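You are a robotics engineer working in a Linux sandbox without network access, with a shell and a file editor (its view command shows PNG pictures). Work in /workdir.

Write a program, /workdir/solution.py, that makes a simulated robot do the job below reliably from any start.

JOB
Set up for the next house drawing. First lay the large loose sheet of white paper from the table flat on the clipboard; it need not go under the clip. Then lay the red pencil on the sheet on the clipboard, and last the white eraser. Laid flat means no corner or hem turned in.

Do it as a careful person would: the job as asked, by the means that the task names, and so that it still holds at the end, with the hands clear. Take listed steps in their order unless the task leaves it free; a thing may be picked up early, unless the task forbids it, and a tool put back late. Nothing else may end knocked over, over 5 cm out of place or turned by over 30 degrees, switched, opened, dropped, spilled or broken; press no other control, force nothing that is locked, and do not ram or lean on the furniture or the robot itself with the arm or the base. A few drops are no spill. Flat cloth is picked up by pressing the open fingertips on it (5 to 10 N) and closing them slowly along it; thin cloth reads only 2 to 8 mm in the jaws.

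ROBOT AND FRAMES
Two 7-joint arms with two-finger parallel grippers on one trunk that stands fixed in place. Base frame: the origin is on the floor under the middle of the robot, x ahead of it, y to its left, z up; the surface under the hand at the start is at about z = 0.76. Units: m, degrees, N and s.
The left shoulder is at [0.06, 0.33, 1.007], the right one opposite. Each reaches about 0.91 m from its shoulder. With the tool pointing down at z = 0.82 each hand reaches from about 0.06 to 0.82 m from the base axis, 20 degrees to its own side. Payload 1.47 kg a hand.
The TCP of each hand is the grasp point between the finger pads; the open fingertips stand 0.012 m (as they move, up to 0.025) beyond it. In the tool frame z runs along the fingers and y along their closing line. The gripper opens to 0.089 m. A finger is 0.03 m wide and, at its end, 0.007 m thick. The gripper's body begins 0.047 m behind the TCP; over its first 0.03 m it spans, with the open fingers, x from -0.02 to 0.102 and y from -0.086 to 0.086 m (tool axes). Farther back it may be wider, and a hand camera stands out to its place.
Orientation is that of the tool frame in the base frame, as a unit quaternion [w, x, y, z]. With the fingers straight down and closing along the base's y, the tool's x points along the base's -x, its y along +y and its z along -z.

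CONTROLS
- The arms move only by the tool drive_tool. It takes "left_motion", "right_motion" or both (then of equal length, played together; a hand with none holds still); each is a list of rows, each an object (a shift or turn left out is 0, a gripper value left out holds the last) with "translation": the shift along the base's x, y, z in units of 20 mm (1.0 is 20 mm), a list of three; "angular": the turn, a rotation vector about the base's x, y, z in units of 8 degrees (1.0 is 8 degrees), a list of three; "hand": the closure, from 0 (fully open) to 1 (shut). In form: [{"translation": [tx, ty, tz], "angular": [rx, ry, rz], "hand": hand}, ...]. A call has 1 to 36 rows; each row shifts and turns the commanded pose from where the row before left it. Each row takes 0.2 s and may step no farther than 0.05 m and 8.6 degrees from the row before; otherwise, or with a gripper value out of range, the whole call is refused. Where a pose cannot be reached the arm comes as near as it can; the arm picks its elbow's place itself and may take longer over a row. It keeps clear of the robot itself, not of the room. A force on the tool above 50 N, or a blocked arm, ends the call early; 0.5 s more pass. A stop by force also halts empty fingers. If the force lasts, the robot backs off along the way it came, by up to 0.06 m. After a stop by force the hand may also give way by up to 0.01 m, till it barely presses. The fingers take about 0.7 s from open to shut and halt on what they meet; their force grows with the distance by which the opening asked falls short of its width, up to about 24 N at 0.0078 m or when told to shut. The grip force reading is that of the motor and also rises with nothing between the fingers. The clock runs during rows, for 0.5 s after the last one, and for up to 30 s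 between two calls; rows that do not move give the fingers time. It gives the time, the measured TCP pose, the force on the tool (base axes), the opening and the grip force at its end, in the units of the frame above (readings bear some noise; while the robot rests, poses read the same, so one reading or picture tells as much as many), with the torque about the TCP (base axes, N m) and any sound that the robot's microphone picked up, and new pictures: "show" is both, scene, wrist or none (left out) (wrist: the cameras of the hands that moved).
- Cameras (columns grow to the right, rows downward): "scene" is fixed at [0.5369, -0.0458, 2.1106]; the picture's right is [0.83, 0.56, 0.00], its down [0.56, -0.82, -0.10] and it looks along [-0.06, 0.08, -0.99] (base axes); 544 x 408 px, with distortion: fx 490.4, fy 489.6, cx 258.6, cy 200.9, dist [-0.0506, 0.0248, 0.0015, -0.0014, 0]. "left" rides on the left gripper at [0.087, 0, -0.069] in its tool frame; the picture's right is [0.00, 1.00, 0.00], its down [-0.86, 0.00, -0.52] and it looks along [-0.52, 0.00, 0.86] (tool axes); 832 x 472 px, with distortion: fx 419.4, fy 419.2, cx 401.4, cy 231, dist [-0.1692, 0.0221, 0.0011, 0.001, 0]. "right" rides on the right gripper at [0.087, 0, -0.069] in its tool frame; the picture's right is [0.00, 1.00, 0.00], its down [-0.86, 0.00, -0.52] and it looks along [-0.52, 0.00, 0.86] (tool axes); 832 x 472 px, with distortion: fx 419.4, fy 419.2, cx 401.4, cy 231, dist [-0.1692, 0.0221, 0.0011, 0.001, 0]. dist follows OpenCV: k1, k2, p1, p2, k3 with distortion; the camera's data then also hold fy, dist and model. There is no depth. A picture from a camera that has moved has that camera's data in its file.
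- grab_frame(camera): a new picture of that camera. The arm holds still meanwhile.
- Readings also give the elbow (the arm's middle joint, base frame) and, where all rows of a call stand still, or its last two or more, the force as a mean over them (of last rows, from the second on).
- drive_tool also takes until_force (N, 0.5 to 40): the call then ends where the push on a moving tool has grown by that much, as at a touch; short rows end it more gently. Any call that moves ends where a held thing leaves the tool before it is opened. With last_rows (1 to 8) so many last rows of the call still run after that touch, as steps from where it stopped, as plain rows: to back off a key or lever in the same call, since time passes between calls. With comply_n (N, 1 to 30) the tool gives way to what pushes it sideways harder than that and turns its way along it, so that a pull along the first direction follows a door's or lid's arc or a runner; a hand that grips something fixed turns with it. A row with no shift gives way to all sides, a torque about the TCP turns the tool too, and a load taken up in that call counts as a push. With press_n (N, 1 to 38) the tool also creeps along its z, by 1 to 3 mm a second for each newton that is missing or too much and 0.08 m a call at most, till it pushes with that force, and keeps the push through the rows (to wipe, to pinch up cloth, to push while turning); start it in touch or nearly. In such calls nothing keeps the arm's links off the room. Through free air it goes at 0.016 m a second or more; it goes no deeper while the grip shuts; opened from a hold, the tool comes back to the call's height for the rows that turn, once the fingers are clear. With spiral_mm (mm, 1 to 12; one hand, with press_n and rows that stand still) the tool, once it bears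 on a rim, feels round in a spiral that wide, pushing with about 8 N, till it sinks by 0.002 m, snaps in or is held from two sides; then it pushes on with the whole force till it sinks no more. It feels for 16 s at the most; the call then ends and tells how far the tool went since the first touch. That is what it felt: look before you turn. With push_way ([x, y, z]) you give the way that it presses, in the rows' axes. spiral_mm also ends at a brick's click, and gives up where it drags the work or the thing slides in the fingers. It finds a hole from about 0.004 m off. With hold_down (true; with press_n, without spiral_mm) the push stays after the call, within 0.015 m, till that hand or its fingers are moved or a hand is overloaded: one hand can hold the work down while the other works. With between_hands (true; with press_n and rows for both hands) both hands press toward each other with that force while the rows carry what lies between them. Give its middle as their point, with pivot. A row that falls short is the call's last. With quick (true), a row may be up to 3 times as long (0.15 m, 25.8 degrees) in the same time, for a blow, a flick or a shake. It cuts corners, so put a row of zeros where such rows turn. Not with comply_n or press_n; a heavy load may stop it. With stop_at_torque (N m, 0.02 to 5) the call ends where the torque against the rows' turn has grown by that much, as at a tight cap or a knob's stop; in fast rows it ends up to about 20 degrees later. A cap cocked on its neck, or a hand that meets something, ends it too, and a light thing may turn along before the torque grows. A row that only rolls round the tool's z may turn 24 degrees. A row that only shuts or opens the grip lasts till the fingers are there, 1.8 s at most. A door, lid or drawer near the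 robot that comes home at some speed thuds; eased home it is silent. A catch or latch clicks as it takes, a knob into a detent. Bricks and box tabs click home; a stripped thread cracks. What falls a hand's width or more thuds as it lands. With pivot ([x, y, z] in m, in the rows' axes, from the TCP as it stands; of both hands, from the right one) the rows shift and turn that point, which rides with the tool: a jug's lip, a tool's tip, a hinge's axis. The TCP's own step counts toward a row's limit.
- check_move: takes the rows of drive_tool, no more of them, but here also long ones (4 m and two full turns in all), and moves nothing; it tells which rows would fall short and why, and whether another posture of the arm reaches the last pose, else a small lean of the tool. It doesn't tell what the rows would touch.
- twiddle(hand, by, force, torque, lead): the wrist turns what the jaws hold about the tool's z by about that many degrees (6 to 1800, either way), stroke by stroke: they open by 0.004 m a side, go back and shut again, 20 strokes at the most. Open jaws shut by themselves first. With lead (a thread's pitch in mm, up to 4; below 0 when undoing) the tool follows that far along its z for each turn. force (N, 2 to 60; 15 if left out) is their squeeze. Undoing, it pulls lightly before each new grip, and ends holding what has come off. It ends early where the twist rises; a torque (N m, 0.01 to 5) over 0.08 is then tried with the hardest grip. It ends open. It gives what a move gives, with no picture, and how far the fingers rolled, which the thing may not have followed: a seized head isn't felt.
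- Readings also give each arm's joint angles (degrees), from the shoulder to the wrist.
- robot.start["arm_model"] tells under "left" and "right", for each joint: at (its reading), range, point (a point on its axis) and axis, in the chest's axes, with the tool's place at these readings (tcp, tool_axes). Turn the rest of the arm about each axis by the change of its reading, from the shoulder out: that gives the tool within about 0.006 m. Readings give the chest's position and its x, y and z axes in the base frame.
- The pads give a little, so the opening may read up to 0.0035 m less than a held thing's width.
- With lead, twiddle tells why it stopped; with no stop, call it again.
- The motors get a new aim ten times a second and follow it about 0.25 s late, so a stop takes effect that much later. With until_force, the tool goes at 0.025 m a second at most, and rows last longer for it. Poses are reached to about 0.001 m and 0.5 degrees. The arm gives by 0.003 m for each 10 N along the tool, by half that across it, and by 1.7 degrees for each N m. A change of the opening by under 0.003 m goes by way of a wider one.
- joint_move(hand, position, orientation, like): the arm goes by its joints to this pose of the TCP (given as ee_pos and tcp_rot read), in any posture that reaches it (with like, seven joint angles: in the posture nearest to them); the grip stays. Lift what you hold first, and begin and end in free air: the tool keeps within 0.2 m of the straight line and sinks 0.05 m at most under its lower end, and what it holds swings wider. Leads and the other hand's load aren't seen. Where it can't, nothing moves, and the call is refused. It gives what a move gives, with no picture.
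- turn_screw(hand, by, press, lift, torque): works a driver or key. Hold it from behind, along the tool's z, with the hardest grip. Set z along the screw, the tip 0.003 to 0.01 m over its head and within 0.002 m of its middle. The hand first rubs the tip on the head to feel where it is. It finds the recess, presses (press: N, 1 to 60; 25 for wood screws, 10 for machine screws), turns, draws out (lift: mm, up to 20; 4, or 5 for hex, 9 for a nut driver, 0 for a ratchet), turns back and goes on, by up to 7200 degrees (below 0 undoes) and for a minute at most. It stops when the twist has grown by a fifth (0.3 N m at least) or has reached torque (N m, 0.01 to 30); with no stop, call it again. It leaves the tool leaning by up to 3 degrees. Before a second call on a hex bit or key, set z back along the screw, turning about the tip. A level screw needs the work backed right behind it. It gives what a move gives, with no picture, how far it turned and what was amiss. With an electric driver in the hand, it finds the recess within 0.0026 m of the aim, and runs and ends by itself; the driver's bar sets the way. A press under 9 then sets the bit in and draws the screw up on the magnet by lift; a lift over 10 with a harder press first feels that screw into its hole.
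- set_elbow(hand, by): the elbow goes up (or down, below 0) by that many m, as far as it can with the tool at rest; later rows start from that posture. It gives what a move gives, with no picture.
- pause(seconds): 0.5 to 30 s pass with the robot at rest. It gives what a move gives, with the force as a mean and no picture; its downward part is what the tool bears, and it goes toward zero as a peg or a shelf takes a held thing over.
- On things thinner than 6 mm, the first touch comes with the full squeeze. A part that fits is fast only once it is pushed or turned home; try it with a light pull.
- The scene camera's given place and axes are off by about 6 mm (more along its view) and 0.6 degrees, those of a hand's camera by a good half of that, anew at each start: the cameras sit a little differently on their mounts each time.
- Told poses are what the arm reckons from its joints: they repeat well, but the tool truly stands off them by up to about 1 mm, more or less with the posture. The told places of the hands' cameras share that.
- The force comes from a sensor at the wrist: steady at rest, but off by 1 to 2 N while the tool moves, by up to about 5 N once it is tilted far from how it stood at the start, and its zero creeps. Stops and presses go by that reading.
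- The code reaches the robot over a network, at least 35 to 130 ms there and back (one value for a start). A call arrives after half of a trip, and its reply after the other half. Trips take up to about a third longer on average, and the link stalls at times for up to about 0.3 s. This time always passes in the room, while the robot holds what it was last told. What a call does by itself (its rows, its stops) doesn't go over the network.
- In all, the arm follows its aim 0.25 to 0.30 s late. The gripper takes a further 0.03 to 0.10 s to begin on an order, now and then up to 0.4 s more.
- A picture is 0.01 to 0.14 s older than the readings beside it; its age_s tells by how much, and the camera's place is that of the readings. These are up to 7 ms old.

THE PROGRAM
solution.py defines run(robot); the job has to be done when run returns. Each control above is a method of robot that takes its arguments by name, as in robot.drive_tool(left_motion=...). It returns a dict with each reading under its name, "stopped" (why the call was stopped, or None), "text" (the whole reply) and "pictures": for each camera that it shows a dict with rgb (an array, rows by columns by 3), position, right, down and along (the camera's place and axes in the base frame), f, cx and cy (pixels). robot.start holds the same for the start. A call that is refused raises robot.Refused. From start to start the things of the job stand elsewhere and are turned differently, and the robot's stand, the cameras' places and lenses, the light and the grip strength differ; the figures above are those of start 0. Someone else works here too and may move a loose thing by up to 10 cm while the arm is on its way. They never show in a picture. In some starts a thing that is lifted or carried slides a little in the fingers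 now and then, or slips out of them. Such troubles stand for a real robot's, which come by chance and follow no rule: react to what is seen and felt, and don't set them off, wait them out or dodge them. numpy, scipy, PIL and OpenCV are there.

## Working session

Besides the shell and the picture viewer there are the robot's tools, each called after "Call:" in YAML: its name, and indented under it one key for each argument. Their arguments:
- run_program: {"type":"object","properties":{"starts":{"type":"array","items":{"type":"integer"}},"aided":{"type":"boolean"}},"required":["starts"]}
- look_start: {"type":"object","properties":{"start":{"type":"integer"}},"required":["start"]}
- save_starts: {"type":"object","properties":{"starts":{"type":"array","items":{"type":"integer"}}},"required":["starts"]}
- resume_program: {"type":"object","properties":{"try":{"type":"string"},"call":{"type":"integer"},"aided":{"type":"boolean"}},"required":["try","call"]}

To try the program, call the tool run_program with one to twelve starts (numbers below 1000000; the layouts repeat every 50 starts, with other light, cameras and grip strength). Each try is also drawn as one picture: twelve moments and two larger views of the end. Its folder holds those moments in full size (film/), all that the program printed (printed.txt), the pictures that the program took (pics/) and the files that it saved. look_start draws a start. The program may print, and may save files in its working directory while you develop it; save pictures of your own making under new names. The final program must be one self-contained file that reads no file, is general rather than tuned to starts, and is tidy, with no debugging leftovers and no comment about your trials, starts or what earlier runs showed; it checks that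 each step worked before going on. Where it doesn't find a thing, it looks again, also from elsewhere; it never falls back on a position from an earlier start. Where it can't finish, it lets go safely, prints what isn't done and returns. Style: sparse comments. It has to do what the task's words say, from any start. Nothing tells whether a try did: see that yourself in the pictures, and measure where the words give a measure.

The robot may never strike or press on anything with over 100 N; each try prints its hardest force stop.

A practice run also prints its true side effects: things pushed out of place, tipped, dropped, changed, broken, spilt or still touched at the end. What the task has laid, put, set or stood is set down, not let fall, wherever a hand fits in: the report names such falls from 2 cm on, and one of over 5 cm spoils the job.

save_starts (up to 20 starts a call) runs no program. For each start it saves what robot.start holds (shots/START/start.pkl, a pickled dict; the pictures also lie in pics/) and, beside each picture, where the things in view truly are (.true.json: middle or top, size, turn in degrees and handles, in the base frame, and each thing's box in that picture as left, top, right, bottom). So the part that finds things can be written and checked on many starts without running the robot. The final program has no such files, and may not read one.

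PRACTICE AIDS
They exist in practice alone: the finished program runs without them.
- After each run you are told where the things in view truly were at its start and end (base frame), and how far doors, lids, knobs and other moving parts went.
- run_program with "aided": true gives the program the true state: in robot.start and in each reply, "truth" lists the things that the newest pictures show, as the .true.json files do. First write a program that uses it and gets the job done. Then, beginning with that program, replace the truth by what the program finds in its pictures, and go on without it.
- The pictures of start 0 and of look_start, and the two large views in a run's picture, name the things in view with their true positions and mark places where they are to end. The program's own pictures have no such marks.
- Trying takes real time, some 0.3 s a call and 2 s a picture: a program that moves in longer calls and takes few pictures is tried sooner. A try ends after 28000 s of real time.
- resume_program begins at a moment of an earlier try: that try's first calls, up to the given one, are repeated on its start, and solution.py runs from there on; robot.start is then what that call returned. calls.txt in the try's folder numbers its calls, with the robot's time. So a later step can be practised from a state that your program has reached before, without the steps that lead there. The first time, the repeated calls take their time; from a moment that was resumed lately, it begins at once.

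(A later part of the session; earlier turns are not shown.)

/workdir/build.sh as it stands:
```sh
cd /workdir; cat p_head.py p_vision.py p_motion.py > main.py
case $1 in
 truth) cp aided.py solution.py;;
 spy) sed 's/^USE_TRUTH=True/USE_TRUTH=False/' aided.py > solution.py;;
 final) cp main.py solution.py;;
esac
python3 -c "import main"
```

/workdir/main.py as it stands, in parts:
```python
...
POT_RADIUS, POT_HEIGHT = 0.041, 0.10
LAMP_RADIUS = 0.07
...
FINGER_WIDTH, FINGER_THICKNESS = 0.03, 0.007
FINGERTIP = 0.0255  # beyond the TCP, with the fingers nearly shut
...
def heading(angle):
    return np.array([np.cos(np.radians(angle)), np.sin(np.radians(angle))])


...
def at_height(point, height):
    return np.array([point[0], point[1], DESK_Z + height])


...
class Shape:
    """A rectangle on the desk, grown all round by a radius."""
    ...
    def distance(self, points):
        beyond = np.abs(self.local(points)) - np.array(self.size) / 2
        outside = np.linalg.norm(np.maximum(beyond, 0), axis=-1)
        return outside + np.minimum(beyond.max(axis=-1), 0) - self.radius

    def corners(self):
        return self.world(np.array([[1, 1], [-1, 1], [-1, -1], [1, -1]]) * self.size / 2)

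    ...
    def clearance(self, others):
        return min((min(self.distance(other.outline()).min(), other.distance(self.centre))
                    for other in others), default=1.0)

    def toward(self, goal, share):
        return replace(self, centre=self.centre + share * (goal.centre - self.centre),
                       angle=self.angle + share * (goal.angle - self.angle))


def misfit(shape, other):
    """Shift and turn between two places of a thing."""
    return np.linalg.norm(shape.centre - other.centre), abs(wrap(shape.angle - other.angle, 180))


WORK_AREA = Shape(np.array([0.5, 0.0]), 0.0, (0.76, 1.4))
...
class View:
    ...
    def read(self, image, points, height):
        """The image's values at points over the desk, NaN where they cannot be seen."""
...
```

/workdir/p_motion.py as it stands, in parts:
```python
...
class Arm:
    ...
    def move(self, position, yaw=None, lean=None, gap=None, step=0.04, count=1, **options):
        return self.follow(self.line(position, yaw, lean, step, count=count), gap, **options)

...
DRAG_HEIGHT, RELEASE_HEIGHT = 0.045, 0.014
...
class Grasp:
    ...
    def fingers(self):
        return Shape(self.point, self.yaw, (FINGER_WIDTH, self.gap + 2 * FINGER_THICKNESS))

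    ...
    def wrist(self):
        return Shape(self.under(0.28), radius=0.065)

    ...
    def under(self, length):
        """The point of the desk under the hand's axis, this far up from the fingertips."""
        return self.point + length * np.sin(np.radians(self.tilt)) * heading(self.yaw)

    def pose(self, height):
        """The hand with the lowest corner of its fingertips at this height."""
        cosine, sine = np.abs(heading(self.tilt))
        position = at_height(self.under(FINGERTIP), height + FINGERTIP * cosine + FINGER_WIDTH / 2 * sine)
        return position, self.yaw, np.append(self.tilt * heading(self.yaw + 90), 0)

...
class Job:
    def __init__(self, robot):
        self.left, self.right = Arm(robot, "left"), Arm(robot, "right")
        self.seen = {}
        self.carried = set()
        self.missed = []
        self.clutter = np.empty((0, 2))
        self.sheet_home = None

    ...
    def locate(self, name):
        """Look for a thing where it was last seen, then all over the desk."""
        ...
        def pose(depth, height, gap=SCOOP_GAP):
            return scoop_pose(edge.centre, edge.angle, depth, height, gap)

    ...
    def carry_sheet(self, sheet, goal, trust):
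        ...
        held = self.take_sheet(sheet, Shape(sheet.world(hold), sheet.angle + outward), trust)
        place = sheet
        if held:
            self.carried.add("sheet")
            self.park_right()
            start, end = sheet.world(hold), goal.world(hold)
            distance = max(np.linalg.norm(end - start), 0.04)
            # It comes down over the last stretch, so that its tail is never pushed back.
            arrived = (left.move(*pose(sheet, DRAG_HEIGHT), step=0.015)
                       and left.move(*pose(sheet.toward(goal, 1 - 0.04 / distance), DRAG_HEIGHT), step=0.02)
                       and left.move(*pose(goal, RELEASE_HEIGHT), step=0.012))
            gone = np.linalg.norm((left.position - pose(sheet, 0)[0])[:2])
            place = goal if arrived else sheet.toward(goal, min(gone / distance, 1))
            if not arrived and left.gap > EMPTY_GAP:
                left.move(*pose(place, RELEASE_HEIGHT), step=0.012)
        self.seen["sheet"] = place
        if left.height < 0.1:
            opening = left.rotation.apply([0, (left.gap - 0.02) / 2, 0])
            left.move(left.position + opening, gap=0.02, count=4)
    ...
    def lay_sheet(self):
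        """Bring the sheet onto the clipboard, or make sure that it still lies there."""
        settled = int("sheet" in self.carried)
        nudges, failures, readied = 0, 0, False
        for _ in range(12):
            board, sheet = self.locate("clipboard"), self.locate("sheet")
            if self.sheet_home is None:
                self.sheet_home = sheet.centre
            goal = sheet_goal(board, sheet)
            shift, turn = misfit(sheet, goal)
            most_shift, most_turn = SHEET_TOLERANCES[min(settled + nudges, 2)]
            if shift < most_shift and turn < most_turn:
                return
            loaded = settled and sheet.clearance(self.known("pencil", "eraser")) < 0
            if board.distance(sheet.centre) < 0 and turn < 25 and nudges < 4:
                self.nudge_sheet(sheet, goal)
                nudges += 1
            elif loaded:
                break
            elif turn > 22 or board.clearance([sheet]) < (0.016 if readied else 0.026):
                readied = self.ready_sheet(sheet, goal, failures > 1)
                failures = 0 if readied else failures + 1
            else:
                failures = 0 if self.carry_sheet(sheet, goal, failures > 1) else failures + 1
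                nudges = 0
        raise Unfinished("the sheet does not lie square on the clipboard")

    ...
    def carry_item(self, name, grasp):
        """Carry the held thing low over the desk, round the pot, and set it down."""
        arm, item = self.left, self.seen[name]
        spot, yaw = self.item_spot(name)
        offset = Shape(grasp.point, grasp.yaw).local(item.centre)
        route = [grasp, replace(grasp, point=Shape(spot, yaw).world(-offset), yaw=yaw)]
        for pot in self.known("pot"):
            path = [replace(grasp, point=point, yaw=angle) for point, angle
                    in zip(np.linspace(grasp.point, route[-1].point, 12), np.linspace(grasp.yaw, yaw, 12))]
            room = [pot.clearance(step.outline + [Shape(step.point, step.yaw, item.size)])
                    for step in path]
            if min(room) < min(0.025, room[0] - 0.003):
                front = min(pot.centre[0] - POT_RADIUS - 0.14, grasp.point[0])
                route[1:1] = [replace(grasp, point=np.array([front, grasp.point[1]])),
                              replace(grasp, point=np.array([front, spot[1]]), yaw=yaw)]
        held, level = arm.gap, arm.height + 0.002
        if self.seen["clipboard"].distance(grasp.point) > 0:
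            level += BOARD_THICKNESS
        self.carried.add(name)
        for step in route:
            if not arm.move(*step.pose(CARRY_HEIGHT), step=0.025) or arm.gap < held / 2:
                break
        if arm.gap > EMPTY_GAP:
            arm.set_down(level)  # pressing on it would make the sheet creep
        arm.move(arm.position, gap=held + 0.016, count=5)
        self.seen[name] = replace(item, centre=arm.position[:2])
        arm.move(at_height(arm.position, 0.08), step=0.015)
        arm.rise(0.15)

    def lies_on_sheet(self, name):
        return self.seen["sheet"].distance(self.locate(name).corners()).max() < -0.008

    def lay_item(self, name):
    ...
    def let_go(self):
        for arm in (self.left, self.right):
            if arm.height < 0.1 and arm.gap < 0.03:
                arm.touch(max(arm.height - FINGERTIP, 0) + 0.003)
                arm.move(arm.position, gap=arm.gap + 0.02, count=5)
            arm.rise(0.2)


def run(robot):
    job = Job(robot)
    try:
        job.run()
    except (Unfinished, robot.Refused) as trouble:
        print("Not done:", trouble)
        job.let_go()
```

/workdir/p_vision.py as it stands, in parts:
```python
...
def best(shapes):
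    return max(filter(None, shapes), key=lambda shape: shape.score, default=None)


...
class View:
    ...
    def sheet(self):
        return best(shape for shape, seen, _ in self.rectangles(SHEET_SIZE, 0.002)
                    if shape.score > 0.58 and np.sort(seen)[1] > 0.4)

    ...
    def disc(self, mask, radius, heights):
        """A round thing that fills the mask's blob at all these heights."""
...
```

```bash
cd /workdir && python3 - <<'E'
s=open('p_motion.py').read()
s=s.replace('''        self.carried = set()
        self.missed = []
''','''        self.carried, self.laid = set(), set()
        self.missed = []
''')
s=s.replace('''        nudges, failures, readied = 0, 0, False
        for _ in range(12):
''','''        nudges, failures, readied = 0, 0, False
        self.laid.discard("sheet")
        for _ in range(12):
''')
s=s.replace('''            if shift < most_shift and turn < most_turn:
                return
''','''            if shift < most_shift and turn < most_turn:
                self.laid.add("sheet")
                return
''')
s=s.replace('''        return self.seen["sheet"].distance(self.locate(name).corners()).max() < -0.008
''','''        self.laid.discard(name)
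        if self.seen["sheet"].distance(self.locate(name).corners()).max() < -0.008:
            self.laid.add(name)
        return name in self.laid
''')
s=s.replace('''        print("Not done:", trouble)
        job.let_go()
''','''        left_over = [name for name in ("sheet", "pencil", "eraser") if name not in job.laid]
        print(f"Not laid: {', '.join(left_over)} ({trouble})")
        with suppress(robot.Refused):
            job.let_go()
''')
open('p_motion.py','w').write(s)
E
sh build.sh final; awk 'length>105{print FILENAME": "FNR": "length": "$0}' main.py; python3 -m pyflakes main.py 2>&1 | head; python3 - <<'E'
import re,ast
s=open('/workdir/main.py').read()
t=ast.parse(s)
names=set()
for n in ast.walk(t):
    if isinstance(n,(ast.FunctionDef,ast.ClassDef)): names.add(n.name)
    if isinstance(n,(ast.Import,ast.ImportFrom)):
        for a in n.names: names.add((a.asname or a.name))
for n in t.body:
    if isinstance(n,ast.Assign):
        for x in ast.walk(n.targets[0]):
            if isinstance(x,ast.Name): names.add(x.id)
print([n for n in names if len(re.findall(r'\b'+n+r'\b',s))<2])
print(len(s.splitlines()))
E
```

```text
main.py: 390: 108:         return best(shape for shape in found if shape.score > 0.55 and WORK_AREA.distance(shape.centre) < 0)
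main.py: 394: 118:         return self.disc((self.green - self.blue > 0.45) & (self.red - self.green < 0.6), POT_RADIUS, (0, POT_HEIGHT))
main.py: 398: 111:         return self.disc((self.green - self.red > 0.2) & (self.blue - self.green < 0.3), LAMP_RADIUS, (0.015,))
main.py: 621: 106:         position = at_height(self.under(FINGERTIP), height + FINGERTIP * cosine + FINGER_WIDTH / 2 * sine)
main.py: 625: 109:         return abs(self.yaw - other.yaw) < 10 and np.linalg.norm(self.under(0.28) - other.under(0.28)) < 0.02
main.py: 838: 108:                        and left.move(*pose(sheet.toward(goal, 1 - 0.04 / distance), DRAG_HEIGHT), step=0.02)
main.py: 848: 106:             left.move(left.position + np.append(0.03 * heading(place.angle + outward), 0.004), step=0.008)
main.py: 896: 110:                 lacking += [0.003 - grasp.fingers.clearance(low + tall), 0.005 - grasp.wrist.clearance(lamps),
main.py: 899: 108:                         + 2 * np.maximum(lacking, 0).sum() + 0.012 * sum(map(grasp.resembles, self.missed)))
main.py: 951: 109:         return max(spots, key=lambda spot: min(Shape(spot, yaw, (0.05, 0.055)).clearance(others), 0.02)), yaw
main.py: 961: 107:                     in zip(np.linspace(grasp.point, route[-1].point, 12), np.linspace(grasp.yaw, yaw, 12))]
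python3.13: No module named pyflakes
[]
1030
```

```bash
cd /workdir && python3 - <<'E'
def edit(f,reps):
    s=open(f).read()
    for a,b in reps:
        assert s.count(a)==1,a
        s=s.replace(a,b)
    open(f,'w').write(s)
edit('p_vision.py',[
('''        return best(shape for shape in found if shape.score > 0.55 and WORK_AREA.distance(shape.centre) < 0)
''','''        return best(shape for shape in found
                    if shape.score > 0.55 and WORK_AREA.distance(shape.centre) < 0)
'''),
('''        return self.disc((self.green - self.blue > 0.45) & (self.red - self.green < 0.6), POT_RADIUS, (0, POT_HEIGHT))
''','''        yellow = (self.green - self.blue > 0.45) & (self.red - self.green < 0.6)
        return self.disc(yellow, POT_RADIUS, (0, POT_HEIGHT))
'''),
('''        return self.disc((self.green - self.red > 0.2) & (self.blue - self.green < 0.3), LAMP_RADIUS, (0.015,))
''','''        turquoise = (self.green - self.red > 0.2) & (self.blue - self.green < 0.3)
        return self.disc(turquoise, LAMP_RADIUS, (0.015,))
'''),
])
edit('p_motion.py',[
('''        position = at_height(self.under(FINGERTIP), height + FINGERTIP * cosine + FINGER_WIDTH / 2 * sine)
        return position, self.yaw, np.append(self.tilt * heading(self.yaw + 90), 0)
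''','''        height += FINGERTIP * cosine + FINGER_WIDTH / 2 * sine
        lean = np.append(self.tilt * heading(self.yaw + 90), 0)
        return at_height(self.under(FINGERTIP), height), self.yaw, lean
'''),
('''        return abs(self.yaw - other.yaw) < 10 and np.linalg.norm(self.under(0.28) - other.under(0.28)) < 0.02
''','''        return abs(self.yaw - other.yaw) < 10 and misfit(self.wrist, other.wrist)[0] < 0.02
'''),
('''            arrived = (left.move(*pose(sheet, DRAG_HEIGHT), step=0.015)
                       and left.move(*pose(sheet.toward(goal, 1 - 0.04 / distance), DRAG_HEIGHT), step=0.02)
''','''            nearly = sheet.toward(goal, 1 - 0.04 / distance)
            arrived = (left.move(*pose(sheet, DRAG_HEIGHT), step=0.015)
                       and left.move(*pose(nearly, DRAG_HEIGHT), step=0.02)
'''),
('''            left.move(left.position + np.append(0.03 * heading(place.angle + outward), 0.004), step=0.008)
''','''            away = np.append(0.03 * heading(place.angle + outward), 0.004)
            left.move(left.position + away, step=0.008)
'''),
('''                lacking += [0.003 - grasp.fingers.clearance(low + tall), 0.005 - grasp.wrist.clearance(lamps),
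''','''                lacking += [0.003 - grasp.fingers.clearance(low + tall),
                            0.005 - grasp.wrist.clearance(lamps),
'''),
('''                        + 2 * np.maximum(lacking, 0).sum() + 0.012 * sum(map(grasp.resembles, self.missed)))
''','''                        + 2 * np.maximum(lacking, 0).sum()
                        + 0.012 * sum(map(grasp.resembles, self.missed)))
'''),
('''        return max(spots, key=lambda spot: min(Shape(spot, yaw, (0.05, 0.055)).clearance(others), 0.02)), yaw
''','''        room = [min(Shape(spot, yaw, (0.05, 0.055)).clearance(others), 0.02) for spot in spots]
        return spots[np.argmax(room)], yaw
'''),
('''            path = [replace(grasp, point=point, yaw=angle) for point, angle
                    in zip(np.linspace(grasp.point, route[-1].point, 12), np.linspace(grasp.yaw, yaw, 12))]
''','''            points, yaws = np.linspace(grasp.point, route[-1].point, 12), np.linspace(grasp.yaw, yaw, 12)
            path = [replace(grasp, point=point, yaw=angle) for point, angle in zip(points, yaws)]
'''),
])
E
sh build.sh final; awk 'length>105{print FILENAME": "FNR": "length": "$0}' main.py; grep -n "#" main.py | grep -v "# ---"
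```

```text
30:FINGERTIP = 0.0255  # beyond the TCP, with the fingers nearly shut
553:ARCH_SLACKS = (0.0095, 0.013, 0.017)  # the more slack, the likelier a dent
556:SHEET_TOLERANCES = ((0.008, 2), (0.012, 4), (0.022, 6))  # shift and turn, eased after each nudge
558:         "eraser": [(0, 0), (0, 90)]}  # shift along the thing and turn against it
663:            # It was measured best while it was still bare.
733:            # The sheet's end may lie under the clipboard, which must not come along.
840:            # It comes down over the last stretch, so that its tail is never pushed back.
985:            arm.set_down(level)  # pressing on it would make the sheet creep
```

```bash
cd /workdir && sh build.sh spy
```

```text
(no output)
```

Call:
run_program:
  starts: [101,114,128,122,109,106,116,118]
  aided: true

```text
start 101: the program ran to its end; ended at 231 s after 140 calls; force stops 0; side effects: none; picture: runs/033_start101/film.png
truly, at the start (base frame, m): scrap paper sheet middle [0.48, -0.29, 0.76], its own corners [[0.373, -0.437, 0.76], [0.583, -0.44, 0.76], [0.587, -0.143, 0.76], [0.377, -0.14, 0.76]], 100% lying open; clipboard top [0.553, 0.007, 0.763], turned 166.0 degrees; two B pencil middle [0.56, 0.176, 0.764], turned 176.0 degrees; eraser middle [0.495, 0.264, 0.766], turned -23.0 degrees; pencil pot middle [0.68, 0.257, 0.81], turned -90.0 degrees; lamp switch middle [0.568, 0.557, 0.793], turned to 10.0 degrees (shut -10.0, open 10.0); drawing lamp middle [0.6, 0.585, 0.922], turned -90.0 degrees; broad set square middle [0.846, 0.319, 0.761], turned -82.0 degrees; clipboard middle [0.575, -0.002, 0.764], turned 166.0 degrees
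truly, at the end (base frame, m): scrap paper sheet middle [0.554, 0.004, 0.764], its own corners [[0.67, -0.136, 0.768], [0.724, 0.067, 0.77], [0.437, 0.144, 0.763], [0.383, -0.059, 0.763]], 100% lying open; clipboard top [0.553, 0.007, 0.763], turned 166.0 degrees; two B pencil middle [0.583, -0.002, 0.767], turned -105.0 degrees; eraser middle [0.525, 0.012, 0.769], turned -15.0 degrees; clipboard middle [0.575, -0.002, 0.764], turned 166.0 degrees; hard pencil middle [0.573, -0.55, 0.764], turned -8.0 degrees; soft pencil middle [0.568, -0.585, 0.764], turned 3.0 degrees
truly, parts that move: lamp switch turns from -10 (shut) to 10 (open) degrees: 10 at the start, 10 to 10 on the way, 10 at the end; lamp head turns from -25 (shut) to 20 (open) degrees: 0 at the start, 0 to 0 on the way, 0 at the end; wire clip turns from -1 (shut) to 75 (open) degrees: -0.8 at the start, -0.8 to -0.8 on the way, -0.8 at the end; ink pad lid turns from 0 (shut) to 172 (open) degrees: 172 at the start, 172 to 172 on the way, 172 at the end; tin lid turns from 0 (shut) to 110 (open) degrees: -0 at the start, -0 to -0 on the way, -0 at the end

start 114: the program ran to its end; ended at 184 s after 106 calls; force stops 0; side effects: none; picture: runs/033_start114/film.png
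truly, at the start (base frame, m): scrap paper sheet middle [0.43, -0.29, 0.76], its own corners [[0.323, -0.437, 0.76], [0.533, -0.44, 0.76], [0.537, -0.143, 0.76], [0.327, -0.14, 0.76]], 100% lying open; clipboard top [0.382, 0.039, 0.763], turned 179.0 degrees; two B pencil middle [0.487, 0.254, 0.764], turned -111.0 degrees; eraser middle [0.399, 0.277, 0.766], turned 2.0 degrees; pencil pot middle [0.598, 0.257, 0.81], turned -90.0 degrees; clipboard middle [0.405, 0.035, 0.764], turned 179.0 degrees; wire clip middle [0.52, 0.032, 0.765], turned to -0.8 degrees (shut -1.0, open 75.0); lamp switch middle [0.518, 0.557, 0.793], turned to 10.0 degrees (shut -10.0, open 10.0)
truly, at the end (base frame, m): scrap paper sheet middle [0.387, 0.033, 0.764], its own corners [[0.53, -0.08, 0.768], [0.541, 0.13, 0.77], [0.244, 0.146, 0.763], [0.233, -0.064, 0.763]], 100% lying open; clipboard top [0.382, 0.039, 0.763], turned 179.0 degrees; two B pencil middle [0.42, 0.023, 0.767], turned -93.0 degrees; eraser middle [0.359, 0.032, 0.769], turned 87.0 degrees; clipboard middle [0.405, 0.035, 0.764], turned 179.0 degrees; hard pencil middle [0.491, -0.55, 0.764], turned -8.0 degrees; soft pencil middle [0.486, -0.585, 0.764], turned 3.0 degrees; pencil pot middle [0.598, 0.257, 0.81], turned -90.0 degrees; colour pencil middle [0.691, -0.45, 0.764], turned -2.0 degrees; colour pencil middle [0.681, -0.485, 0.764], turned 1.0 degrees
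truly, parts that move: wire clip turns from -1 (shut) to 75 (open) degrees: -0.8 at the start, -0.8 to -0.8 on the way, -0.8 at the end; lamp switch turns from -10 (shut) to 10 (open) degrees: 10 at the start, 10 to 10 on the way, 10 at the end; lamp head turns from -25 (shut) to 20 (open) degrees: 0 at the start, 0 to 0 on the way, 0 at the end; shavings drawer slides from 0 (shut) to 50 (open) mm: 0 at the start, 0 to 0 on the way, 0 at the end

start 128: the program ran to its end; ended at 207 s after 126 calls; force stops 0; side effects: none; picture: runs/033_start128/film.png
truly, at the start (base frame, m): scrap paper sheet middle [0.43, -0.29, 0.76], its own corners [[0.323, -0.437, 0.76], [0.533, -0.44, 0.76], [0.537, -0.143, 0.76], [0.327, -0.14, 0.76]], 100% lying open; clipboard top [0.387, 0.02, 0.763], turned -179.0 degrees; two B pencil middle [0.303, 0.275, 0.764], turned -103.0 degrees; eraser middle [0.235, 0.33, 0.766], turned -116.0 degrees; clipboard middle [0.41, 0.017, 0.764], turned -179.0 degrees; wire clip middle [0.525, 0.018, 0.765], turned to -0.8 degrees (shut -1.0, open 75.0); pencil pot middle [0.602, 0.257, 0.81], turned -90.0 degrees; lamp head middle [0.55, 0.564, 1.061], turned to 0.0 degrees (shut -25.0, open 20.0); long ruler middle [0.733, -0.04, 0.761], turned 88.0 degrees; art brush middle [0.795, -0.07, 0.765], turned -87.0 degrees
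truly, at the end (base frame, m): scrap paper sheet middle [0.386, 0.018, 0.764], its own corners [[0.534, -0.086, 0.768], [0.533, 0.124, 0.769], [0.237, 0.122, 0.763], [0.238, -0.088, 0.763]], 100% lying open; clipboard top [0.387, 0.02, 0.763], turned -179.0 degrees; two B pencil middle [0.412, 0.029, 0.767], turned -90.0 degrees; eraser middle [0.351, 0.028, 0.769], turned -90.0 degrees; clipboard middle [0.41, 0.017, 0.764], turned -179.0 degrees; hard pencil middle [0.495, -0.55, 0.764], turned -8.0 degrees; soft pencil middle [0.49, -0.585, 0.764], turned 3.0 degrees; pencil pot middle [0.602, 0.257, 0.81], turned -90.0 degrees; colour pencil middle [0.695, -0.45, 0.764], turned -2.0 degrees; colour pencil middle [0.685, -0.485, 0.764], turned 1.0 degrees
truly, parts that move: wire clip turns from -1 (shut) to 75 (open) degrees: -0.8 at the start, -0.8 to -0.8 on the way, -0.8 at the end; lamp head turns from -25 (shut) to 20 (open) degrees: 0 at the start, 0 to 0 on the way, 0 at the end; shavings drawer slides from 0 (shut) to 50 (open) mm: 0 at the start, 0 to 0 on the way, 0 at the end; lamp switch turns from -10 (shut) to 10 (open) degrees: 10 at the start, 10 to 10 on the way, 10 at the end

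start 122: the program ran to its end; ended at 198 s after 116 calls; force stops 0; side effects: none; picture: runs/033_start122/film.png
truly, at the start (base frame, m): scrap paper sheet middle [0.43, -0.29, 0.76], its own corners [[0.323, -0.437, 0.76], [0.533, -0.44, 0.76], [0.537, -0.143, 0.76], [0.327, -0.14, 0.76]], 100% lying open; clipboard top [0.466, 0.013, 0.763], turned -4.0 degrees; two B pencil middle [0.425, 0.186, 0.764], turned -175.0 degrees; eraser middle [0.23, 0.27, 0.766], turned 176.0 degrees; pencil pot middle [0.657, 0.31, 0.81], turned -90.0 degrees; clipboard middle [0.443, 0.018, 0.764], turned -4.0 degrees; lamp head middle [0.55, 0.564, 1.061], turned to 0.0 degrees (shut -25.0, open 20.0); wire clip middle [0.329, 0.027, 0.765], turned to -0.8 degrees (shut -1.0, open 75.0); lamp switch middle [0.518, 0.557, 0.793], turned to 10.0 degrees (shut -10.0, open 10.0); drawing lamp middle [0.55, 0.585, 0.922], turned -90.0 degrees
truly, at the end (base frame, m): scrap paper sheet middle [0.465, 0.016, 0.764], its own corners [[0.605, -0.1, 0.763], [0.621, 0.109, 0.763], [0.326, 0.132, 0.768], [0.31, -0.077, 0.769]], 100% lying open; clipboard top [0.466, 0.013, 0.763], turned -4.0 degrees; two B pencil middle [0.493, 0.021, 0.767], turned -95.0 degrees; eraser middle [0.433, 0.022, 0.769], turned -94.0 degrees; clipboard middle [0.443, 0.018, 0.764], turned -4.0 degrees; hard pencil middle [0.55, -0.497, 0.764], turned -8.0 degrees; wire clip middle [0.329, 0.027, 0.765], turned to -0.8 degrees (shut -1.0, open 75.0); soft pencil middle [0.545, -0.532, 0.764], turned 3.0 degrees
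truly, parts that move: lamp head turns from -25 (shut) to 20 (open) degrees: 0 at the start, 0 to 0 on the way, 0 at the end; wire clip turns from -1 (shut) to 75 (open) degrees: -0.8 at the start, -0.8 to -0.8 on the way, -0.8 at the end; lamp switch turns from -10 (shut) to 10 (open) degrees: 10 at the start, 10 to 10 on the way, 10 at the end; shavings drawer slides from 0 (shut) to 50 (open) mm: 0 at the start, 0 to 0 on the way, 0 at the end

start 109: the program ran to its end; ended at 194 s after 115 calls; force stops 0; side effects: none; picture: runs/033_start109/film.png
truly, at the start (base frame, m): scrap paper sheet middle [0.428, -0.237, 0.76], its own corners [[0.319, -0.383, 0.76], [0.529, -0.388, 0.76], [0.537, -0.092, 0.76], [0.327, -0.086, 0.76]], 100% lying open; clipboard top [0.483, 0.055, 0.763], turned 16.0 degrees; two B pencil middle [0.414, 0.331, 0.764], turned -18.0 degrees; eraser middle [0.296, 0.401, 0.766], turned 142.0 degrees; wire clip middle [0.35, 0.021, 0.765], turned to -0.8 degrees (shut -1.0, open 75.0); clipboard middle [0.46, 0.052, 0.764], turned 16.0 degrees; pencil pot middle [0.592, 0.307, 0.81], turned -90.0 degrees; lamp head middle [0.55, 0.614, 1.061], turned to 0.0 degrees (shut -25.0, open 20.0); long ruler middle [0.723, 0.01, 0.761], turned 88.0 degrees
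truly, at the end (base frame, m): scrap paper sheet middle [0.482, 0.058, 0.764], its own corners [[0.311, 0.121, 0.768], [0.366, -0.082, 0.77], [0.652, -0.005, 0.763], [0.598, 0.198, 0.763]], 100% lying open; clipboard top [0.484, 0.055, 0.763], turned 16.0 degrees; two B pencil middle [0.491, 0.03, 0.767], turned 15.0 degrees; eraser middle [0.473, 0.087, 0.769], turned 15.0 degrees; hard pencil middle [0.485, -0.5, 0.764], turned -8.0 degrees; clipboard middle [0.46, 0.052, 0.764], turned 16.0 degrees; soft pencil middle [0.48, -0.535, 0.764], turned 3.0 degrees; wire clip middle [0.35, 0.021, 0.765], turned to -0.8 degrees (shut -1.0, open 75.0); colour pencil middle [0.675, -0.435, 0.764], turned 1.0 degrees; colour pencil middle [0.685, -0.4, 0.764], turned -2.0 degrees; long ruler middle [0.723, 0.01, 0.761], turned 88.0 degrees; pencil pot middle [0.592, 0.307, 0.81], turned -90.0 degrees
truly, parts that move: wire clip turns from -1 (shut) to 75 (open) degrees: -0.8 at the start, -0.8 to -0.8 on the way, -0.8 at the end; lamp head turns from -25 (shut) to 20 (open) degrees: 0 at the start, 0 to 0 on the way, 0 at the end; shavings drawer slides from 0 (shut) to 50 (open) mm: 0 at the start, 0 to 0 on the way, 0 at the end; ink pad lid turns from 0 (shut) to 172 (open) degrees: 172 at the start, 172 to 172 on the way, 172 at the end; lamp switch turns from -10 (shut) to 10 (open) degrees: 10 at the start, 10 to 10 on the way, 10 at the end

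start 106: the program ran to its end; ended at 199 s after 110 calls; force stops 0; side effects: none; picture: runs/033_start106/film.png
truly, at the start (base frame, m): scrap paper sheet middle [0.58, -0.34, 0.76], its own corners [[0.473, -0.487, 0.76], [0.683, -0.49, 0.76], [0.687, -0.193, 0.76], [0.477, -0.19, 0.76]], 100% lying open; clipboard top [0.57, 0.004, 0.763], turned 168.0 degrees; two B pencil middle [0.523, 0.31, 0.764], turned -146.0 degrees; eraser middle [0.399, 0.273, 0.766], turned -82.0 degrees; pencil pot middle [0.689, 0.207, 0.81], turned -90.0 degrees; lamp head middle [0.7, 0.514, 1.061], turned to 0.0 degrees (shut -25.0, open 20.0); clipboard middle [0.592, -0.004, 0.764], turned 168.0 degrees
truly, at the end (base frame, m): scrap paper sheet middle [0.569, 0.002, 0.764], its own corners [[0.692, -0.132, 0.768], [0.736, 0.074, 0.769], [0.445, 0.135, 0.763], [0.402, -0.07, 0.763]], 100% lying open; clipboard top [0.57, 0.004, 0.763], turned 168.0 degrees; two B pencil middle [0.602, -0.007, 0.767], turned -102.0 degrees; eraser middle [0.542, 0.006, 0.769], turned -102.0 degrees; clipboard middle [0.592, -0.004, 0.764], turned 168.0 degrees; hard pencil middle [0.582, -0.6, 0.764], turned -8.0 degrees; soft pencil middle [0.577, -0.635, 0.764], turned 3.0 degrees; pencil pot middle [0.689, 0.207, 0.81], turned -90.0 degrees
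truly, parts that move: lamp head turns from -25 (shut) to 20 (open) degrees: 0 at the start, 0 to 0 on the way, 0 at the end; wire clip turns from -1 (shut) to 75 (open) degrees: -0.8 at the start, -0.8 to -0.8 on the way, -0.8 at the end; paint box lid turns from 0 (shut) to 172 (open) degrees: 172 at the start, 172 to 172 on the way, 172 at the end; lamp switch turns from -10 (shut) to 10 (open) degrees: 10 at the start, 10 to 10 on the way, 10 at the end; ink pad lid turns from 0 (shut) to 172 (open) degrees: 172 at the start, 172 to 172 on the way, 172 at the end

start 116: the program ran to its end; ended at 236 s after 145 calls; force stops 0; side effects: none; picture: runs/033_start116/film.png
truly, at the start (base frame, m): scrap paper sheet middle [0.43, -0.34, 0.76], its own corners [[0.323, -0.487, 0.76], [0.533, -0.49, 0.76], [0.537, -0.193, 0.76], [0.327, -0.19, 0.76]], 100% lying open; clipboard top [0.461, 0.003, 0.763], turned 176.0 degrees; two B pencil middle [0.463, 0.309, 0.764], turned -48.0 degrees; eraser middle [0.256, -0.109, 0.766], turned 36.0 degrees; clipboard middle [0.484, -0.002, 0.764], turned 176.0 degrees; pencil pot middle [0.583, 0.207, 0.81], turned -90.0 degrees; wire clip middle [0.598, -0.012, 0.765], turned to -0.8 degrees (shut -1.0, open 75.0); lamp head middle [0.55, 0.514, 1.061], turned to 0.0 degrees (shut -25.0, open 20.0)
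truly, at the end (base frame, m): scrap paper sheet middle [0.457, 0.005, 0.764], its own corners [[0.595, -0.113, 0.768], [0.614, 0.096, 0.768], [0.318, 0.122, 0.763], [0.299, -0.087, 0.763]], 100% lying open; clipboard top [0.461, 0.003, 0.763], turned 176.0 degrees; two B pencil middle [0.483, 0.01, 0.767], turned 85.0 degrees; eraser middle [0.425, 0.012, 0.769], turned 85.0 degrees; clipboard middle [0.484, -0.002, 0.764], turned 176.0 degrees; hard pencil middle [0.476, -0.6, 0.764], turned -8.0 degrees; wire clip middle [0.598, -0.012, 0.765], turned to -0.8 degrees (shut -1.0, open 75.0); soft pencil middle [0.471, -0.635, 0.764], turned 3.0 degrees; pencil pot middle [0.583, 0.207, 0.81], turned -90.0 degrees; colour pencil middle [0.676, -0.5, 0.764], turned -2.0 degrees; colour pencil middle [0.666, -0.535, 0.764], turned 1.0 degrees; long ruler middle [0.714, -0.09, 0.761], turned 88.0 degrees
truly, parts that move: wire clip turns from -1 (shut) to 75 (open) degrees: -0.8 at the start, -0.8 to -0.8 on the way, -0.8 at the end; lamp head turns from -25 (shut) to 20 (open) degrees: 0 at the start, 0 to 0 on the way, 0 at the end; lamp switch turns from -10 (shut) to 10 (open) degrees: 10 at the start, 10 to 10 on the way, 10 at the end; shavings drawer slides from 0 (shut) to 50 (open) mm: 0 at the start, 0 to 0 on the way, 0 at the end; tin lid turns from 0 (shut) to 110 (open) degrees: -0 at the start, -0 to -0 on the way, -0 at the end; ink pad lid turns from 0 (shut) to 172 (open) degrees: 172 at the start, 172 to 172 on the way, 172 at the end

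start 118: the program ran to its end; ended at 203 s after 116 calls; force stops 0; side effects: none; picture: runs/033_start118/film.png
truly, at the start (base frame, m): scrap paper sheet middle [0.43, -0.29, 0.76], its own corners [[0.323, -0.437, 0.76], [0.533, -0.44, 0.76], [0.537, -0.143, 0.76], [0.327, -0.14, 0.76]], 100% lying open; clipboard top [0.536, -0.01, 0.763], turned -2.0 degrees; two B pencil middle [0.325, 0.291, 0.764], turned -30.0 degrees; eraser middle [0.228, 0.142, 0.766], turned -95.0 degrees; pencil pot middle [0.605, 0.257, 0.81], turned -90.0 degrees; lamp head middle [0.55, 0.564, 1.061], turned to 0.0 degrees (shut -25.0, open 20.0); wire clip middle [0.399, 0.001, 0.765], turned to -0.8 degrees (shut -1.0, open 75.0); clipboard middle [0.513, -0.005, 0.764], turned -2.0 degrees; lamp switch middle [0.518, 0.557, 0.793], turned to 10.0 degrees (shut -10.0, open 10.0); broad set square middle [0.771, 0.319, 0.761], turned -82.0 degrees
truly, at the end (base frame, m): scrap paper sheet middle [0.535, -0.007, 0.764], its own corners [[0.678, -0.12, 0.763], [0.689, 0.09, 0.763], [0.392, 0.105, 0.77], [0.382, -0.105, 0.769]], 100% lying open; clipboard top [0.536, -0.01, 0.763], turned -2.0 degrees; two B pencil middle [0.561, -0.004, 0.767], turned -93.0 degrees; eraser middle [0.503, -0.003, 0.769], turned -93.0 degrees; hard pencil middle [0.498, -0.55, 0.764], turned -8.0 degrees; clipboard middle [0.513, -0.005, 0.764], turned -2.0 degrees; wire clip middle [0.399, 0.001, 0.765], turned to -0.8 degrees (shut -1.0, open 75.0); soft pencil middle [0.493, -0.585, 0.764], turned 3.0 degrees; pencil pot middle [0.605, 0.257, 0.81], turned -90.0 degrees; colour pencil middle [0.688, -0.485, 0.764], turned 1.0 degrees; colour pencil middle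 [0.698, -0.45, 0.764], turned -2.0 degrees; long ruler middle [0.736, -0.04, 0.761], turned 88.0 degrees
truly, parts that move: lamp head turns from -25 (shut) to 20 (open) degrees: 0 at the start, 0 to 0 on the way, 0 at the end; wire clip turns from -1 (shut) to 75 (open) degrees: -0.8 at the start, -0.8 to -0.8 on the way, -0.8 at the end; lamp switch turns from -10 (shut) to 10 (open) degrees: 10 at the start, 10 to 10 on the way, 10 at the end; shavings drawer slides from 0 (shut) to 50 (open) mm: 0 at the start, 0 to 0 on the way, 0 at the end; ink pad lid turns from 0 (shut) to 172 (open) degrees: 172 at the start, 172 to 172 on the way, 172 at the end
```

```bash
cd /workdir && sh odd.sh 033 | cut -c1-800
```

```text
== runs/033_start101 
  e0.0040; e-0.0020; pencil off 0.000 yaw -2 tilt 0 w 0.008; down0.7925; eraser off 0.000 yaw 157 tilt 0 w 0.02; SLIP@90; eraser off 0.000 yaw 138 tilt 0 w 0.02; MISS; eraser off 0.000 yaw 46 tilt 0 w 0.042; down0.7909 | min ez 1.02
== runs/033_start106 
  e0.0020; e-0.0050; NUDGE; pencil off 0.000 yaw 34 tilt 0 w 0.008; down0.7936; eraser off 0.000 yaw 98 tilt 0 w 0.02; down0.7917 | min ez 1.04
== runs/033_start109 
  e0.0030; e-0.0010; e-0.0040; JM65; pencil off 0.000 yaw -19 tilt 0 w 0.008; down0.7928; eraser off 0.000 yaw 142 tilt 0 w 0.02; down0.7915 | min ez 1.14
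== runs/033_start114 
  e-0.0040; e-0.0130; pencil off -0.039 yaw 69 tilt 0 w 0.008; down0.7914; JM74; eraser off 0.000 yaw 3 tilt 0 w 0.02; down0.7912 | min ez 1.11
== runs/033_start116 
  e0.0100; e0.0000; e0.0090; e-0.0020; pencil off 0.013 yaw 132 tilt 0 w 0.008; MISS; pencil off 0.000 yaw -49 tilt 0 w 0.008; down0.7924; eraser off 0.000 yaw 36 tilt 0 w 0.02; down0.7922 | min ez 1.08
== runs/033_start118 
  e0.0090; e-0.0010; NUDGE; JM68; pencil off 0.000 yaw 149 tilt 0 w 0.008; down0.7932; eraser off 0.000 yaw 85 tilt 0 w 0.02; down0.7916 | min ez 1.09
== runs/033_start122 
  e-0.0020; e-0.0110; NUDGE; pencil off 0.000 yaw 6 tilt 0 w 0.008; down0.7926; JM92; eraser off 0.000 yaw -4 tilt 7 w 0.02; down0.7929 | min ez 1.08
== runs/033_start128 
  e0.0030; e-0.0050; NUDGE; ERR:pencil [0.298 0.283] 77.7 s1.00 err [-5. 8.] 0.7; pencil off 0.000 yaw 78 tilt 0 w 0.008; down0.7918; ERR:pencil [0.406 0.037] 89.5 s1.00 err [-6. 8.] -0.5; eraser off 0.000 yaw 64 tilt 14 w 0.02; MISS; eraser off 0.000 yaw 38 tilt 0 w 0.02; ERR:eraser [0.262 0.263] 38.2 s1.00 err [-8. 1.] 0.2; down0.7915; ERR:pencil [0.406 0.037] 89.5 s1.00 err [-6. 8.] -0.5 | min ez 1.08
```

```bash
cd /workdir && sh build.sh final && cmp main.py solution.py && grep -n -E "truth|open\(|import " solution.py; md5sum solution.py; cp solution.py v/final_1.py
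```

```text
6:from contextlib import suppress
7:from dataclasses import dataclass, replace
8:from functools import cached_property
9:from itertools import product
11:import cv2
12:import numpy as np
13:from scipy.ndimage import map_coordinates, maximum_filter, maximum_filter1d, uniform_filter
14:from scipy.spatial.transform import Rotation
97f0d5b60a0596b76c62ba5552e425fb  solution.py
```

Call:
run_program:
  starts: [30,31,32,33,34]

```text
start 30: the program ran to its end; ended at 187 s after 111 calls; force stops 0; side effects: none; picture: runs/034_start30/film.png
truly, at the start (base frame, m): scrap paper sheet middle [0.43, -0.29, 0.76], its own corners [[0.323, -0.437, 0.76], [0.533, -0.44, 0.76], [0.537, -0.143, 0.76], [0.327, -0.14, 0.76]], 100% lying open; clipboard top [0.475, 0.012, 0.763], turned -90.0 degrees; two B pencil middle [0.259, 0.24, 0.764], turned 162.0 degrees; eraser middle [0.201, -0.041, 0.766], turned -89.0 degrees; wire clip middle [0.48, 0.15, 0.765], turned to -0.8 degrees (shut -1.0, open 75.0); pencil pot middle [0.606, 0.257, 0.81], turned -90.0 degrees; clipboard middle [0.479, 0.035, 0.764], turned -90.0 degrees
truly, at the end (base frame, m): scrap paper sheet middle [0.474, 0.019, 0.764], its own corners [[0.367, -0.128, 0.763], [0.577, -0.13, 0.763], [0.58, 0.166, 0.769], [0.37, 0.168, 0.769]], 100% lying open; clipboard top [0.475, 0.012, 0.763], turned -90.0 degrees; two B pencil middle [0.499, 0.027, 0.767], turned 90.0 degrees; eraser middle [0.439, 0.027, 0.769], turned -91.0 degrees; clipboard middle [0.479, 0.035, 0.764], turned -90.0 degrees; hard pencil middle [0.499, -0.55, 0.764], turned -8.0 degrees; soft pencil middle [0.494, -0.585, 0.764], turned 3.0 degrees; pencil pot middle [0.606, 0.257, 0.81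], turned -90.0 degrees; colour pencil middle [0.699, -0.45, 0.764], turned -2.0 degrees; colour pencil middle [0.689, -0.485, 0.764], turned 1.0 degrees; long ruler middle [0.737, -0.04, 0.761], turned 88.0 degrees
truly, parts that move: wire clip turns from -1 (shut) to 75 (open) degrees: -0.8 at the start, -0.8 to -0.8 on the way, -0.8 at the end; lamp head turns from -25 (shut) to 20 (open) degrees: 0 at the start, 0 to 0 on the way, 0 at the end; shavings drawer slides from 0 (shut) to 50 (open) mm: 0 at the start, 0 to 0 on the way, 0 at the end; lamp switch turns from -10 (shut) to 10 (open) degrees: 10 at the start, 10 to 10 on the way, 10 at the end; ink pad lid turns from 0 (shut) to 172 (open) degrees: 172 at the start, 172 to 172 on the way, 172 at the end

start 31: the program ran to its end; ended at 217 s after 135 calls; force stops 0; side effects: none; picture: runs/034_start31/film.png
truly, at the start (base frame, m): scrap paper sheet middle [0.43, -0.24, 0.76], its own corners [[0.323, -0.387, 0.76], [0.533, -0.39, 0.76], [0.537, -0.093, 0.76], [0.327, -0.09, 0.76]], 100% lying open; clipboard top [0.545, 0.045, 0.763], turned -7.0 degrees; two B pencil middle [0.525, 0.466, 0.764], turned -6.0 degrees; eraser middle [0.245, 0.195, 0.766], turned 6.0 degrees; wire clip middle [0.408, 0.067, 0.765], turned to -0.8 degrees (shut -1.0, open 75.0); clipboard middle [0.522, 0.052, 0.764], turned -7.0 degrees; lamp head middle [0.55, 0.614, 1.061], turned to 0.0 degrees (shut -25.0, open 20.0); pencil pot middle [0.657, 0.36, 0.81], turned -90.0 degrees; hard pencil middle [0.55, -0.447, 0.764], turned -8.0 degrees
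truly, at the end (base frame, m): scrap paper sheet middle [0.547, 0.053, 0.764], its own corners [[0.682, -0.069, 0.763], [0.707, 0.14, 0.763], [0.412, 0.175, 0.768], [0.387, -0.033, 0.769]], 100% lying open; clipboard top [0.545, 0.045, 0.763], turned -7.0 degrees; two B pencil middle [0.577, 0.055, 0.767], turned 83.0 degrees; eraser middle [0.516, 0.059, 0.769], turned 83.0 degrees; hard pencil middle [0.55, -0.447, 0.764], turned -8.0 degrees; clipboard middle [0.522, 0.052, 0.764], turned -7.0 degrees; wire clip middle [0.408, 0.067, 0.765], turned to -0.8 degrees (shut -1.0, open 75.0); soft pencil middle [0.545, -0.482, 0.764], turned 3.0 degrees
truly, parts that move: wire clip turns from -1 (shut) to 75 (open) degrees: -0.8 at the start, -0.8 to -0.8 on the way, -0.8 at the end; lamp head turns from -25 (shut) to 20 (open) degrees: 0 at the start, 0 to 0 on the way, 0 at the end; shavings drawer slides from 0 (shut) to 50 (open) mm: 0 at the start, 0 to 0 on the way, 0 at the end; lamp switch turns from -10 (shut) to 10 (open) degrees: 10 at the start, 10 to 10 on the way, 10 at the end

start 32: the program ran to its end; ended at 195 s after 109 calls; force stops 0; side effects: none; picture: runs/034_start32/film.png
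truly, at the start (base frame, m): scrap paper sheet middle [0.43, -0.34, 0.76], its own corners [[0.323, -0.487, 0.76], [0.533, -0.49, 0.76], [0.537, -0.193, 0.76], [0.327, -0.19, 0.76]], 100% lying open; clipboard top [0.486, -0.058, 0.763], turned -91.0 degrees; two B pencil middle [0.368, 0.328, 0.764], turned -1.0 degrees; eraser middle [0.235, 0.228, 0.766], turned 33.0 degrees; lamp head middle [0.55, 0.514, 1.061], turned to 0.0 degrees (shut -25.0, open 20.0); clipboard middle [0.49, -0.035, 0.764], turned -91.0 degrees; pencil pot middle [0.616, 0.207, 0.81], turned -90.0 degrees; wire clip middle [0.493, 0.079, 0.765], turned to -0.8 degrees (shut -1.0, open 75.0); lamp switch middle [0.518, 0.507, 0.793], turned to 10.0 degrees (shut -10.0, open 10.0); long ruler middle [0.747, -0.09, 0.761], turned 88.0 degrees
truly, at the end (base frame, m): scrap paper sheet middle [0.488, -0.056, 0.764], its own corners [[0.377, -0.2, 0.763], [0.587, -0.209, 0.763], [0.598, 0.088, 0.769], [0.389, 0.096, 0.77]], 100% lying open; clipboard top [0.486, -0.058, 0.763], turned -91.0 degrees; two B pencil middle [0.52, -0.052, 0.767], turned 87.0 degrees; eraser middle [0.458, -0.051, 0.769], turned 89.0 degrees; clipboard middle [0.49, -0.035, 0.764], turned -91.0 degrees; hard pencil middle [0.509, -0.6, 0.764], turned -8.0 degrees; soft pencil middle [0.504, -0.635, 0.764], turned 3.0 degrees; pencil pot middle [0.616, 0.207, 0.81], turned -90.0 degrees; colour pencil middle [0.709, -0.5, 0.764], turned -2.0 degrees; colour pencil middle [0.699, -0.535, 0.764], turned 1.0 degrees
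truly, parts that move: lamp head turns from -25 (shut) to 20 (open) degrees: 0 at the start, 0 to 0 on the way, 0 at the end; wire clip turns from -1 (shut) to 75 (open) degrees: -0.8 at the start, -0.8 to -0.8 on the way, -0.8 at the end; lamp switch turns from -10 (shut) to 10 (open) degrees: 10 at the start, 10 to 10 on the way, 10 at the end; ink pad lid turns from 0 (shut) to 172 (open) degrees: 172 at the start, 172 to 172 on the way, 172 at the end; shavings drawer slides from 0 (shut) to 50 (open) mm: 0 at the start, 0 to 0 on the way, 0 at the end

start 33: the program ran to its end; ended at 200 s after 118 calls; force stops 0; side effects: none; picture: runs/034_start33/film.png
truly, at the start (base frame, m): scrap paper sheet middle [0.43, -0.24, 0.76], its own corners [[0.323, -0.387, 0.76], [0.533, -0.39, 0.76], [0.537, -0.093, 0.76], [0.327, -0.09, 0.76]], 100% lying open; clipboard top [0.463, 0.062, 0.763], turned -11.0 degrees; two B pencil middle [0.348, 0.328, 0.764], turned -35.0 degrees; eraser middle [0.208, -0.008, 0.766], turned -65.0 degrees; pencil pot middle [0.553, 0.307, 0.81], turned -90.0 degrees; wire clip middle [0.329, 0.094, 0.765], turned to -0.8 degrees (shut -1.0, open 75.0); clipboard middle [0.441, 0.07, 0.764], turned -11.0 degrees; broad set square middle [0.719, 0.369, 0.761], turned -82.0 degrees; long ruler middle [0.684, 0.01, 0.761], turned 88.0 degrees
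truly, at the end (base frame, m): scrap paper sheet middle [0.464, 0.063, 0.764], its own corners [[0.588, -0.07, 0.763], [0.63, 0.136, 0.763], [0.339, 0.195, 0.769], [0.297, -0.01, 0.769]], 100% lying open; clipboard top [0.463, 0.062, 0.763], turned -11.0 degrees; two B pencil middle [0.493, 0.057, 0.767], turned -101.0 degrees; eraser middle [0.433, 0.068, 0.769], turned -101.0 degrees; clipboard middle [0.441, 0.07, 0.764], turned -11.0 degrees; hard pencil middle [0.446, -0.5, 0.764], turned -8.0 degrees; wire clip middle [0.329, 0.094, 0.765], turned to -0.8 degrees (shut -1.0, open 75.0); soft pencil middle [0.441, -0.535, 0.764], turned 3.0 degrees; colour pencil middle [0.646, -0.4, 0.764], turned -2.0 degrees; colour pencil middle [0.636, -0.435, 0.764], turned 1.0 degrees; pencil pot middle [0.553, 0.307, 0.81], turned -90.0 degrees; long ruler middle [0.684, 0.01, 0.761], turned 88.0 degrees
truly, parts that move: wire clip turns from -1 (shut) to 75 (open) degrees: -0.8 at the start, -0.8 to -0.8 on the way, -0.8 at the end; shavings drawer slides from 0 (shut) to 50 (open) mm: 0 at the start, 0 to 0 on the way, 0 at the end; lamp head turns from -25 (shut) to 20 (open) degrees: 0 at the start, 0 to 0 on the way, 0 at the end; paint box lid turns from 0 (shut) to 172 (open) degrees: 172 at the start, 172 to 172 on the way, 172 at the end; lamp switch turns from -10 (shut) to 10 (open) degrees: 10 at the start, 10 to 10 on the way, 10 at the end; ink pad lid turns from 0 (shut) to 172 (open) degrees: 172 at the start, 172 to 172 on the way, 172 at the end

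start 34: the program ran to its end; ended at 217 s after 131 calls; force stops 0; side effects: none; picture: runs/034_start34/film.png
truly, at the start (base frame, m): scrap paper sheet middle [0.43, -0.239, 0.76], its own corners [[0.323, -0.387, 0.76], [0.533, -0.389, 0.76], [0.536, -0.092, 0.76], [0.326, -0.09, 0.76]], 100% lying open; clipboard top [0.354, 0.038, 0.763], turned -92.0 degrees; two B pencil middle [0.395, 0.403, 0.764], turned -116.0 degrees; eraser middle [0.202, 0.106, 0.766], turned 69.0 degrees; clipboard middle [0.359, 0.061, 0.764], turned -92.0 degrees; wire clip middle [0.365, 0.175, 0.765], turned to -0.8 degrees (shut -1.0, open 75.0); pencil pot middle [0.562, 0.307, 0.81], turned -90.0 degrees; long ruler middle [0.693, 0.01, 0.761], turned 88.0 degrees; lamp head middle [0.55, 0.614, 1.061], turned to 0.0 degrees (shut -25.0, open 20.0); art brush middle [0.755, -0.02, 0.765], turned -87.0 degrees; colour pencil middle [0.655, -0.4, 0.764], turned -2.0 degrees; colour pencil middle [0.645, -0.435, 0.764], turned 1.0 degrees; hard pencil middle [0.455, -0.5, 0.764], turned -8.0 degrees
truly, at the end (base frame, m): scrap paper sheet middle [0.351, 0.039, 0.764], its own corners [[0.237, -0.103, 0.763], [0.447, -0.115, 0.763], [0.464, 0.181, 0.77], [0.255, 0.193, 0.773]], 100% lying open; clipboard top [0.354, 0.038, 0.763], turned -92.0 degrees; two B pencil middle [0.377, 0.038, 0.767], turned -93.0 degrees; eraser middle [0.318, 0.043, 0.769], turned 87.0 degrees; clipboard middle [0.359, 0.061, 0.764], turned -92.0 degrees; hard pencil middle [0.455, -0.5, 0.764], turned -8.0 degrees; soft pencil middle [0.45, -0.535, 0.764], turned 3.0 degrees; colour pencil middle [0.655, -0.4, 0.764], turned -2.0 degrees; colour pencil middle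 [0.645, -0.435, 0.764], turned 1.0 degrees
truly, parts that move: wire clip turns from -1 (shut) to 75 (open) degrees: -0.8 at the start, -0.8 to -0.8 on the way, -0.8 at the end; lamp head turns from -25 (shut) to 20 (open) degrees: 0 at the start, 0 to 0 on the way, 0 at the end; shavings drawer slides from 0 (shut) to 50 (open) mm: 0 at the start, 0 to 0 on the way, 0 at the end; paint box lid turns from 0 (shut) to 172 (open) degrees: 172 at the start, 172 to 172 on the way, 172 at the end; lamp switch turns from -10 (shut) to 10 (open) degrees: 10 at the start, 10 to 10 on the way, 10 at the end
```

```bash
cd /workdir; for d in runs/034_*; do echo "$d: $(cat $d/printed.txt)"; done; ls runs/034_start34 runs/034_start34/film; head -8 runs/034_start34/calls.txt | cut -c1-250
```

```text
runs/034_start30: 
runs/034_start31: 
runs/034_start32: 
runs/034_start33: 
runs/034_start34: 
runs/034_start34:
calls.txt
film
film.png
pics
printed.txt
solution.py

runs/034_start34/film:
00_0s.png
01_35s.png
02_48s.png
03_65s.png
04_76s.png
05_97s.png
06_111s.png
07_131s.png
08_147s.png
09_173s.png
10_193s.png
11_217s.png
1 2.7 s drive_tool
2 2.8 s grab_frame
3 4.2 s drive_tool
4 4.3 s grab_frame
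5 5.6 s drive_tool
6 5.8 s grab_frame
7 7.8 s drive_tool
8 7.9 s grab_frame
```

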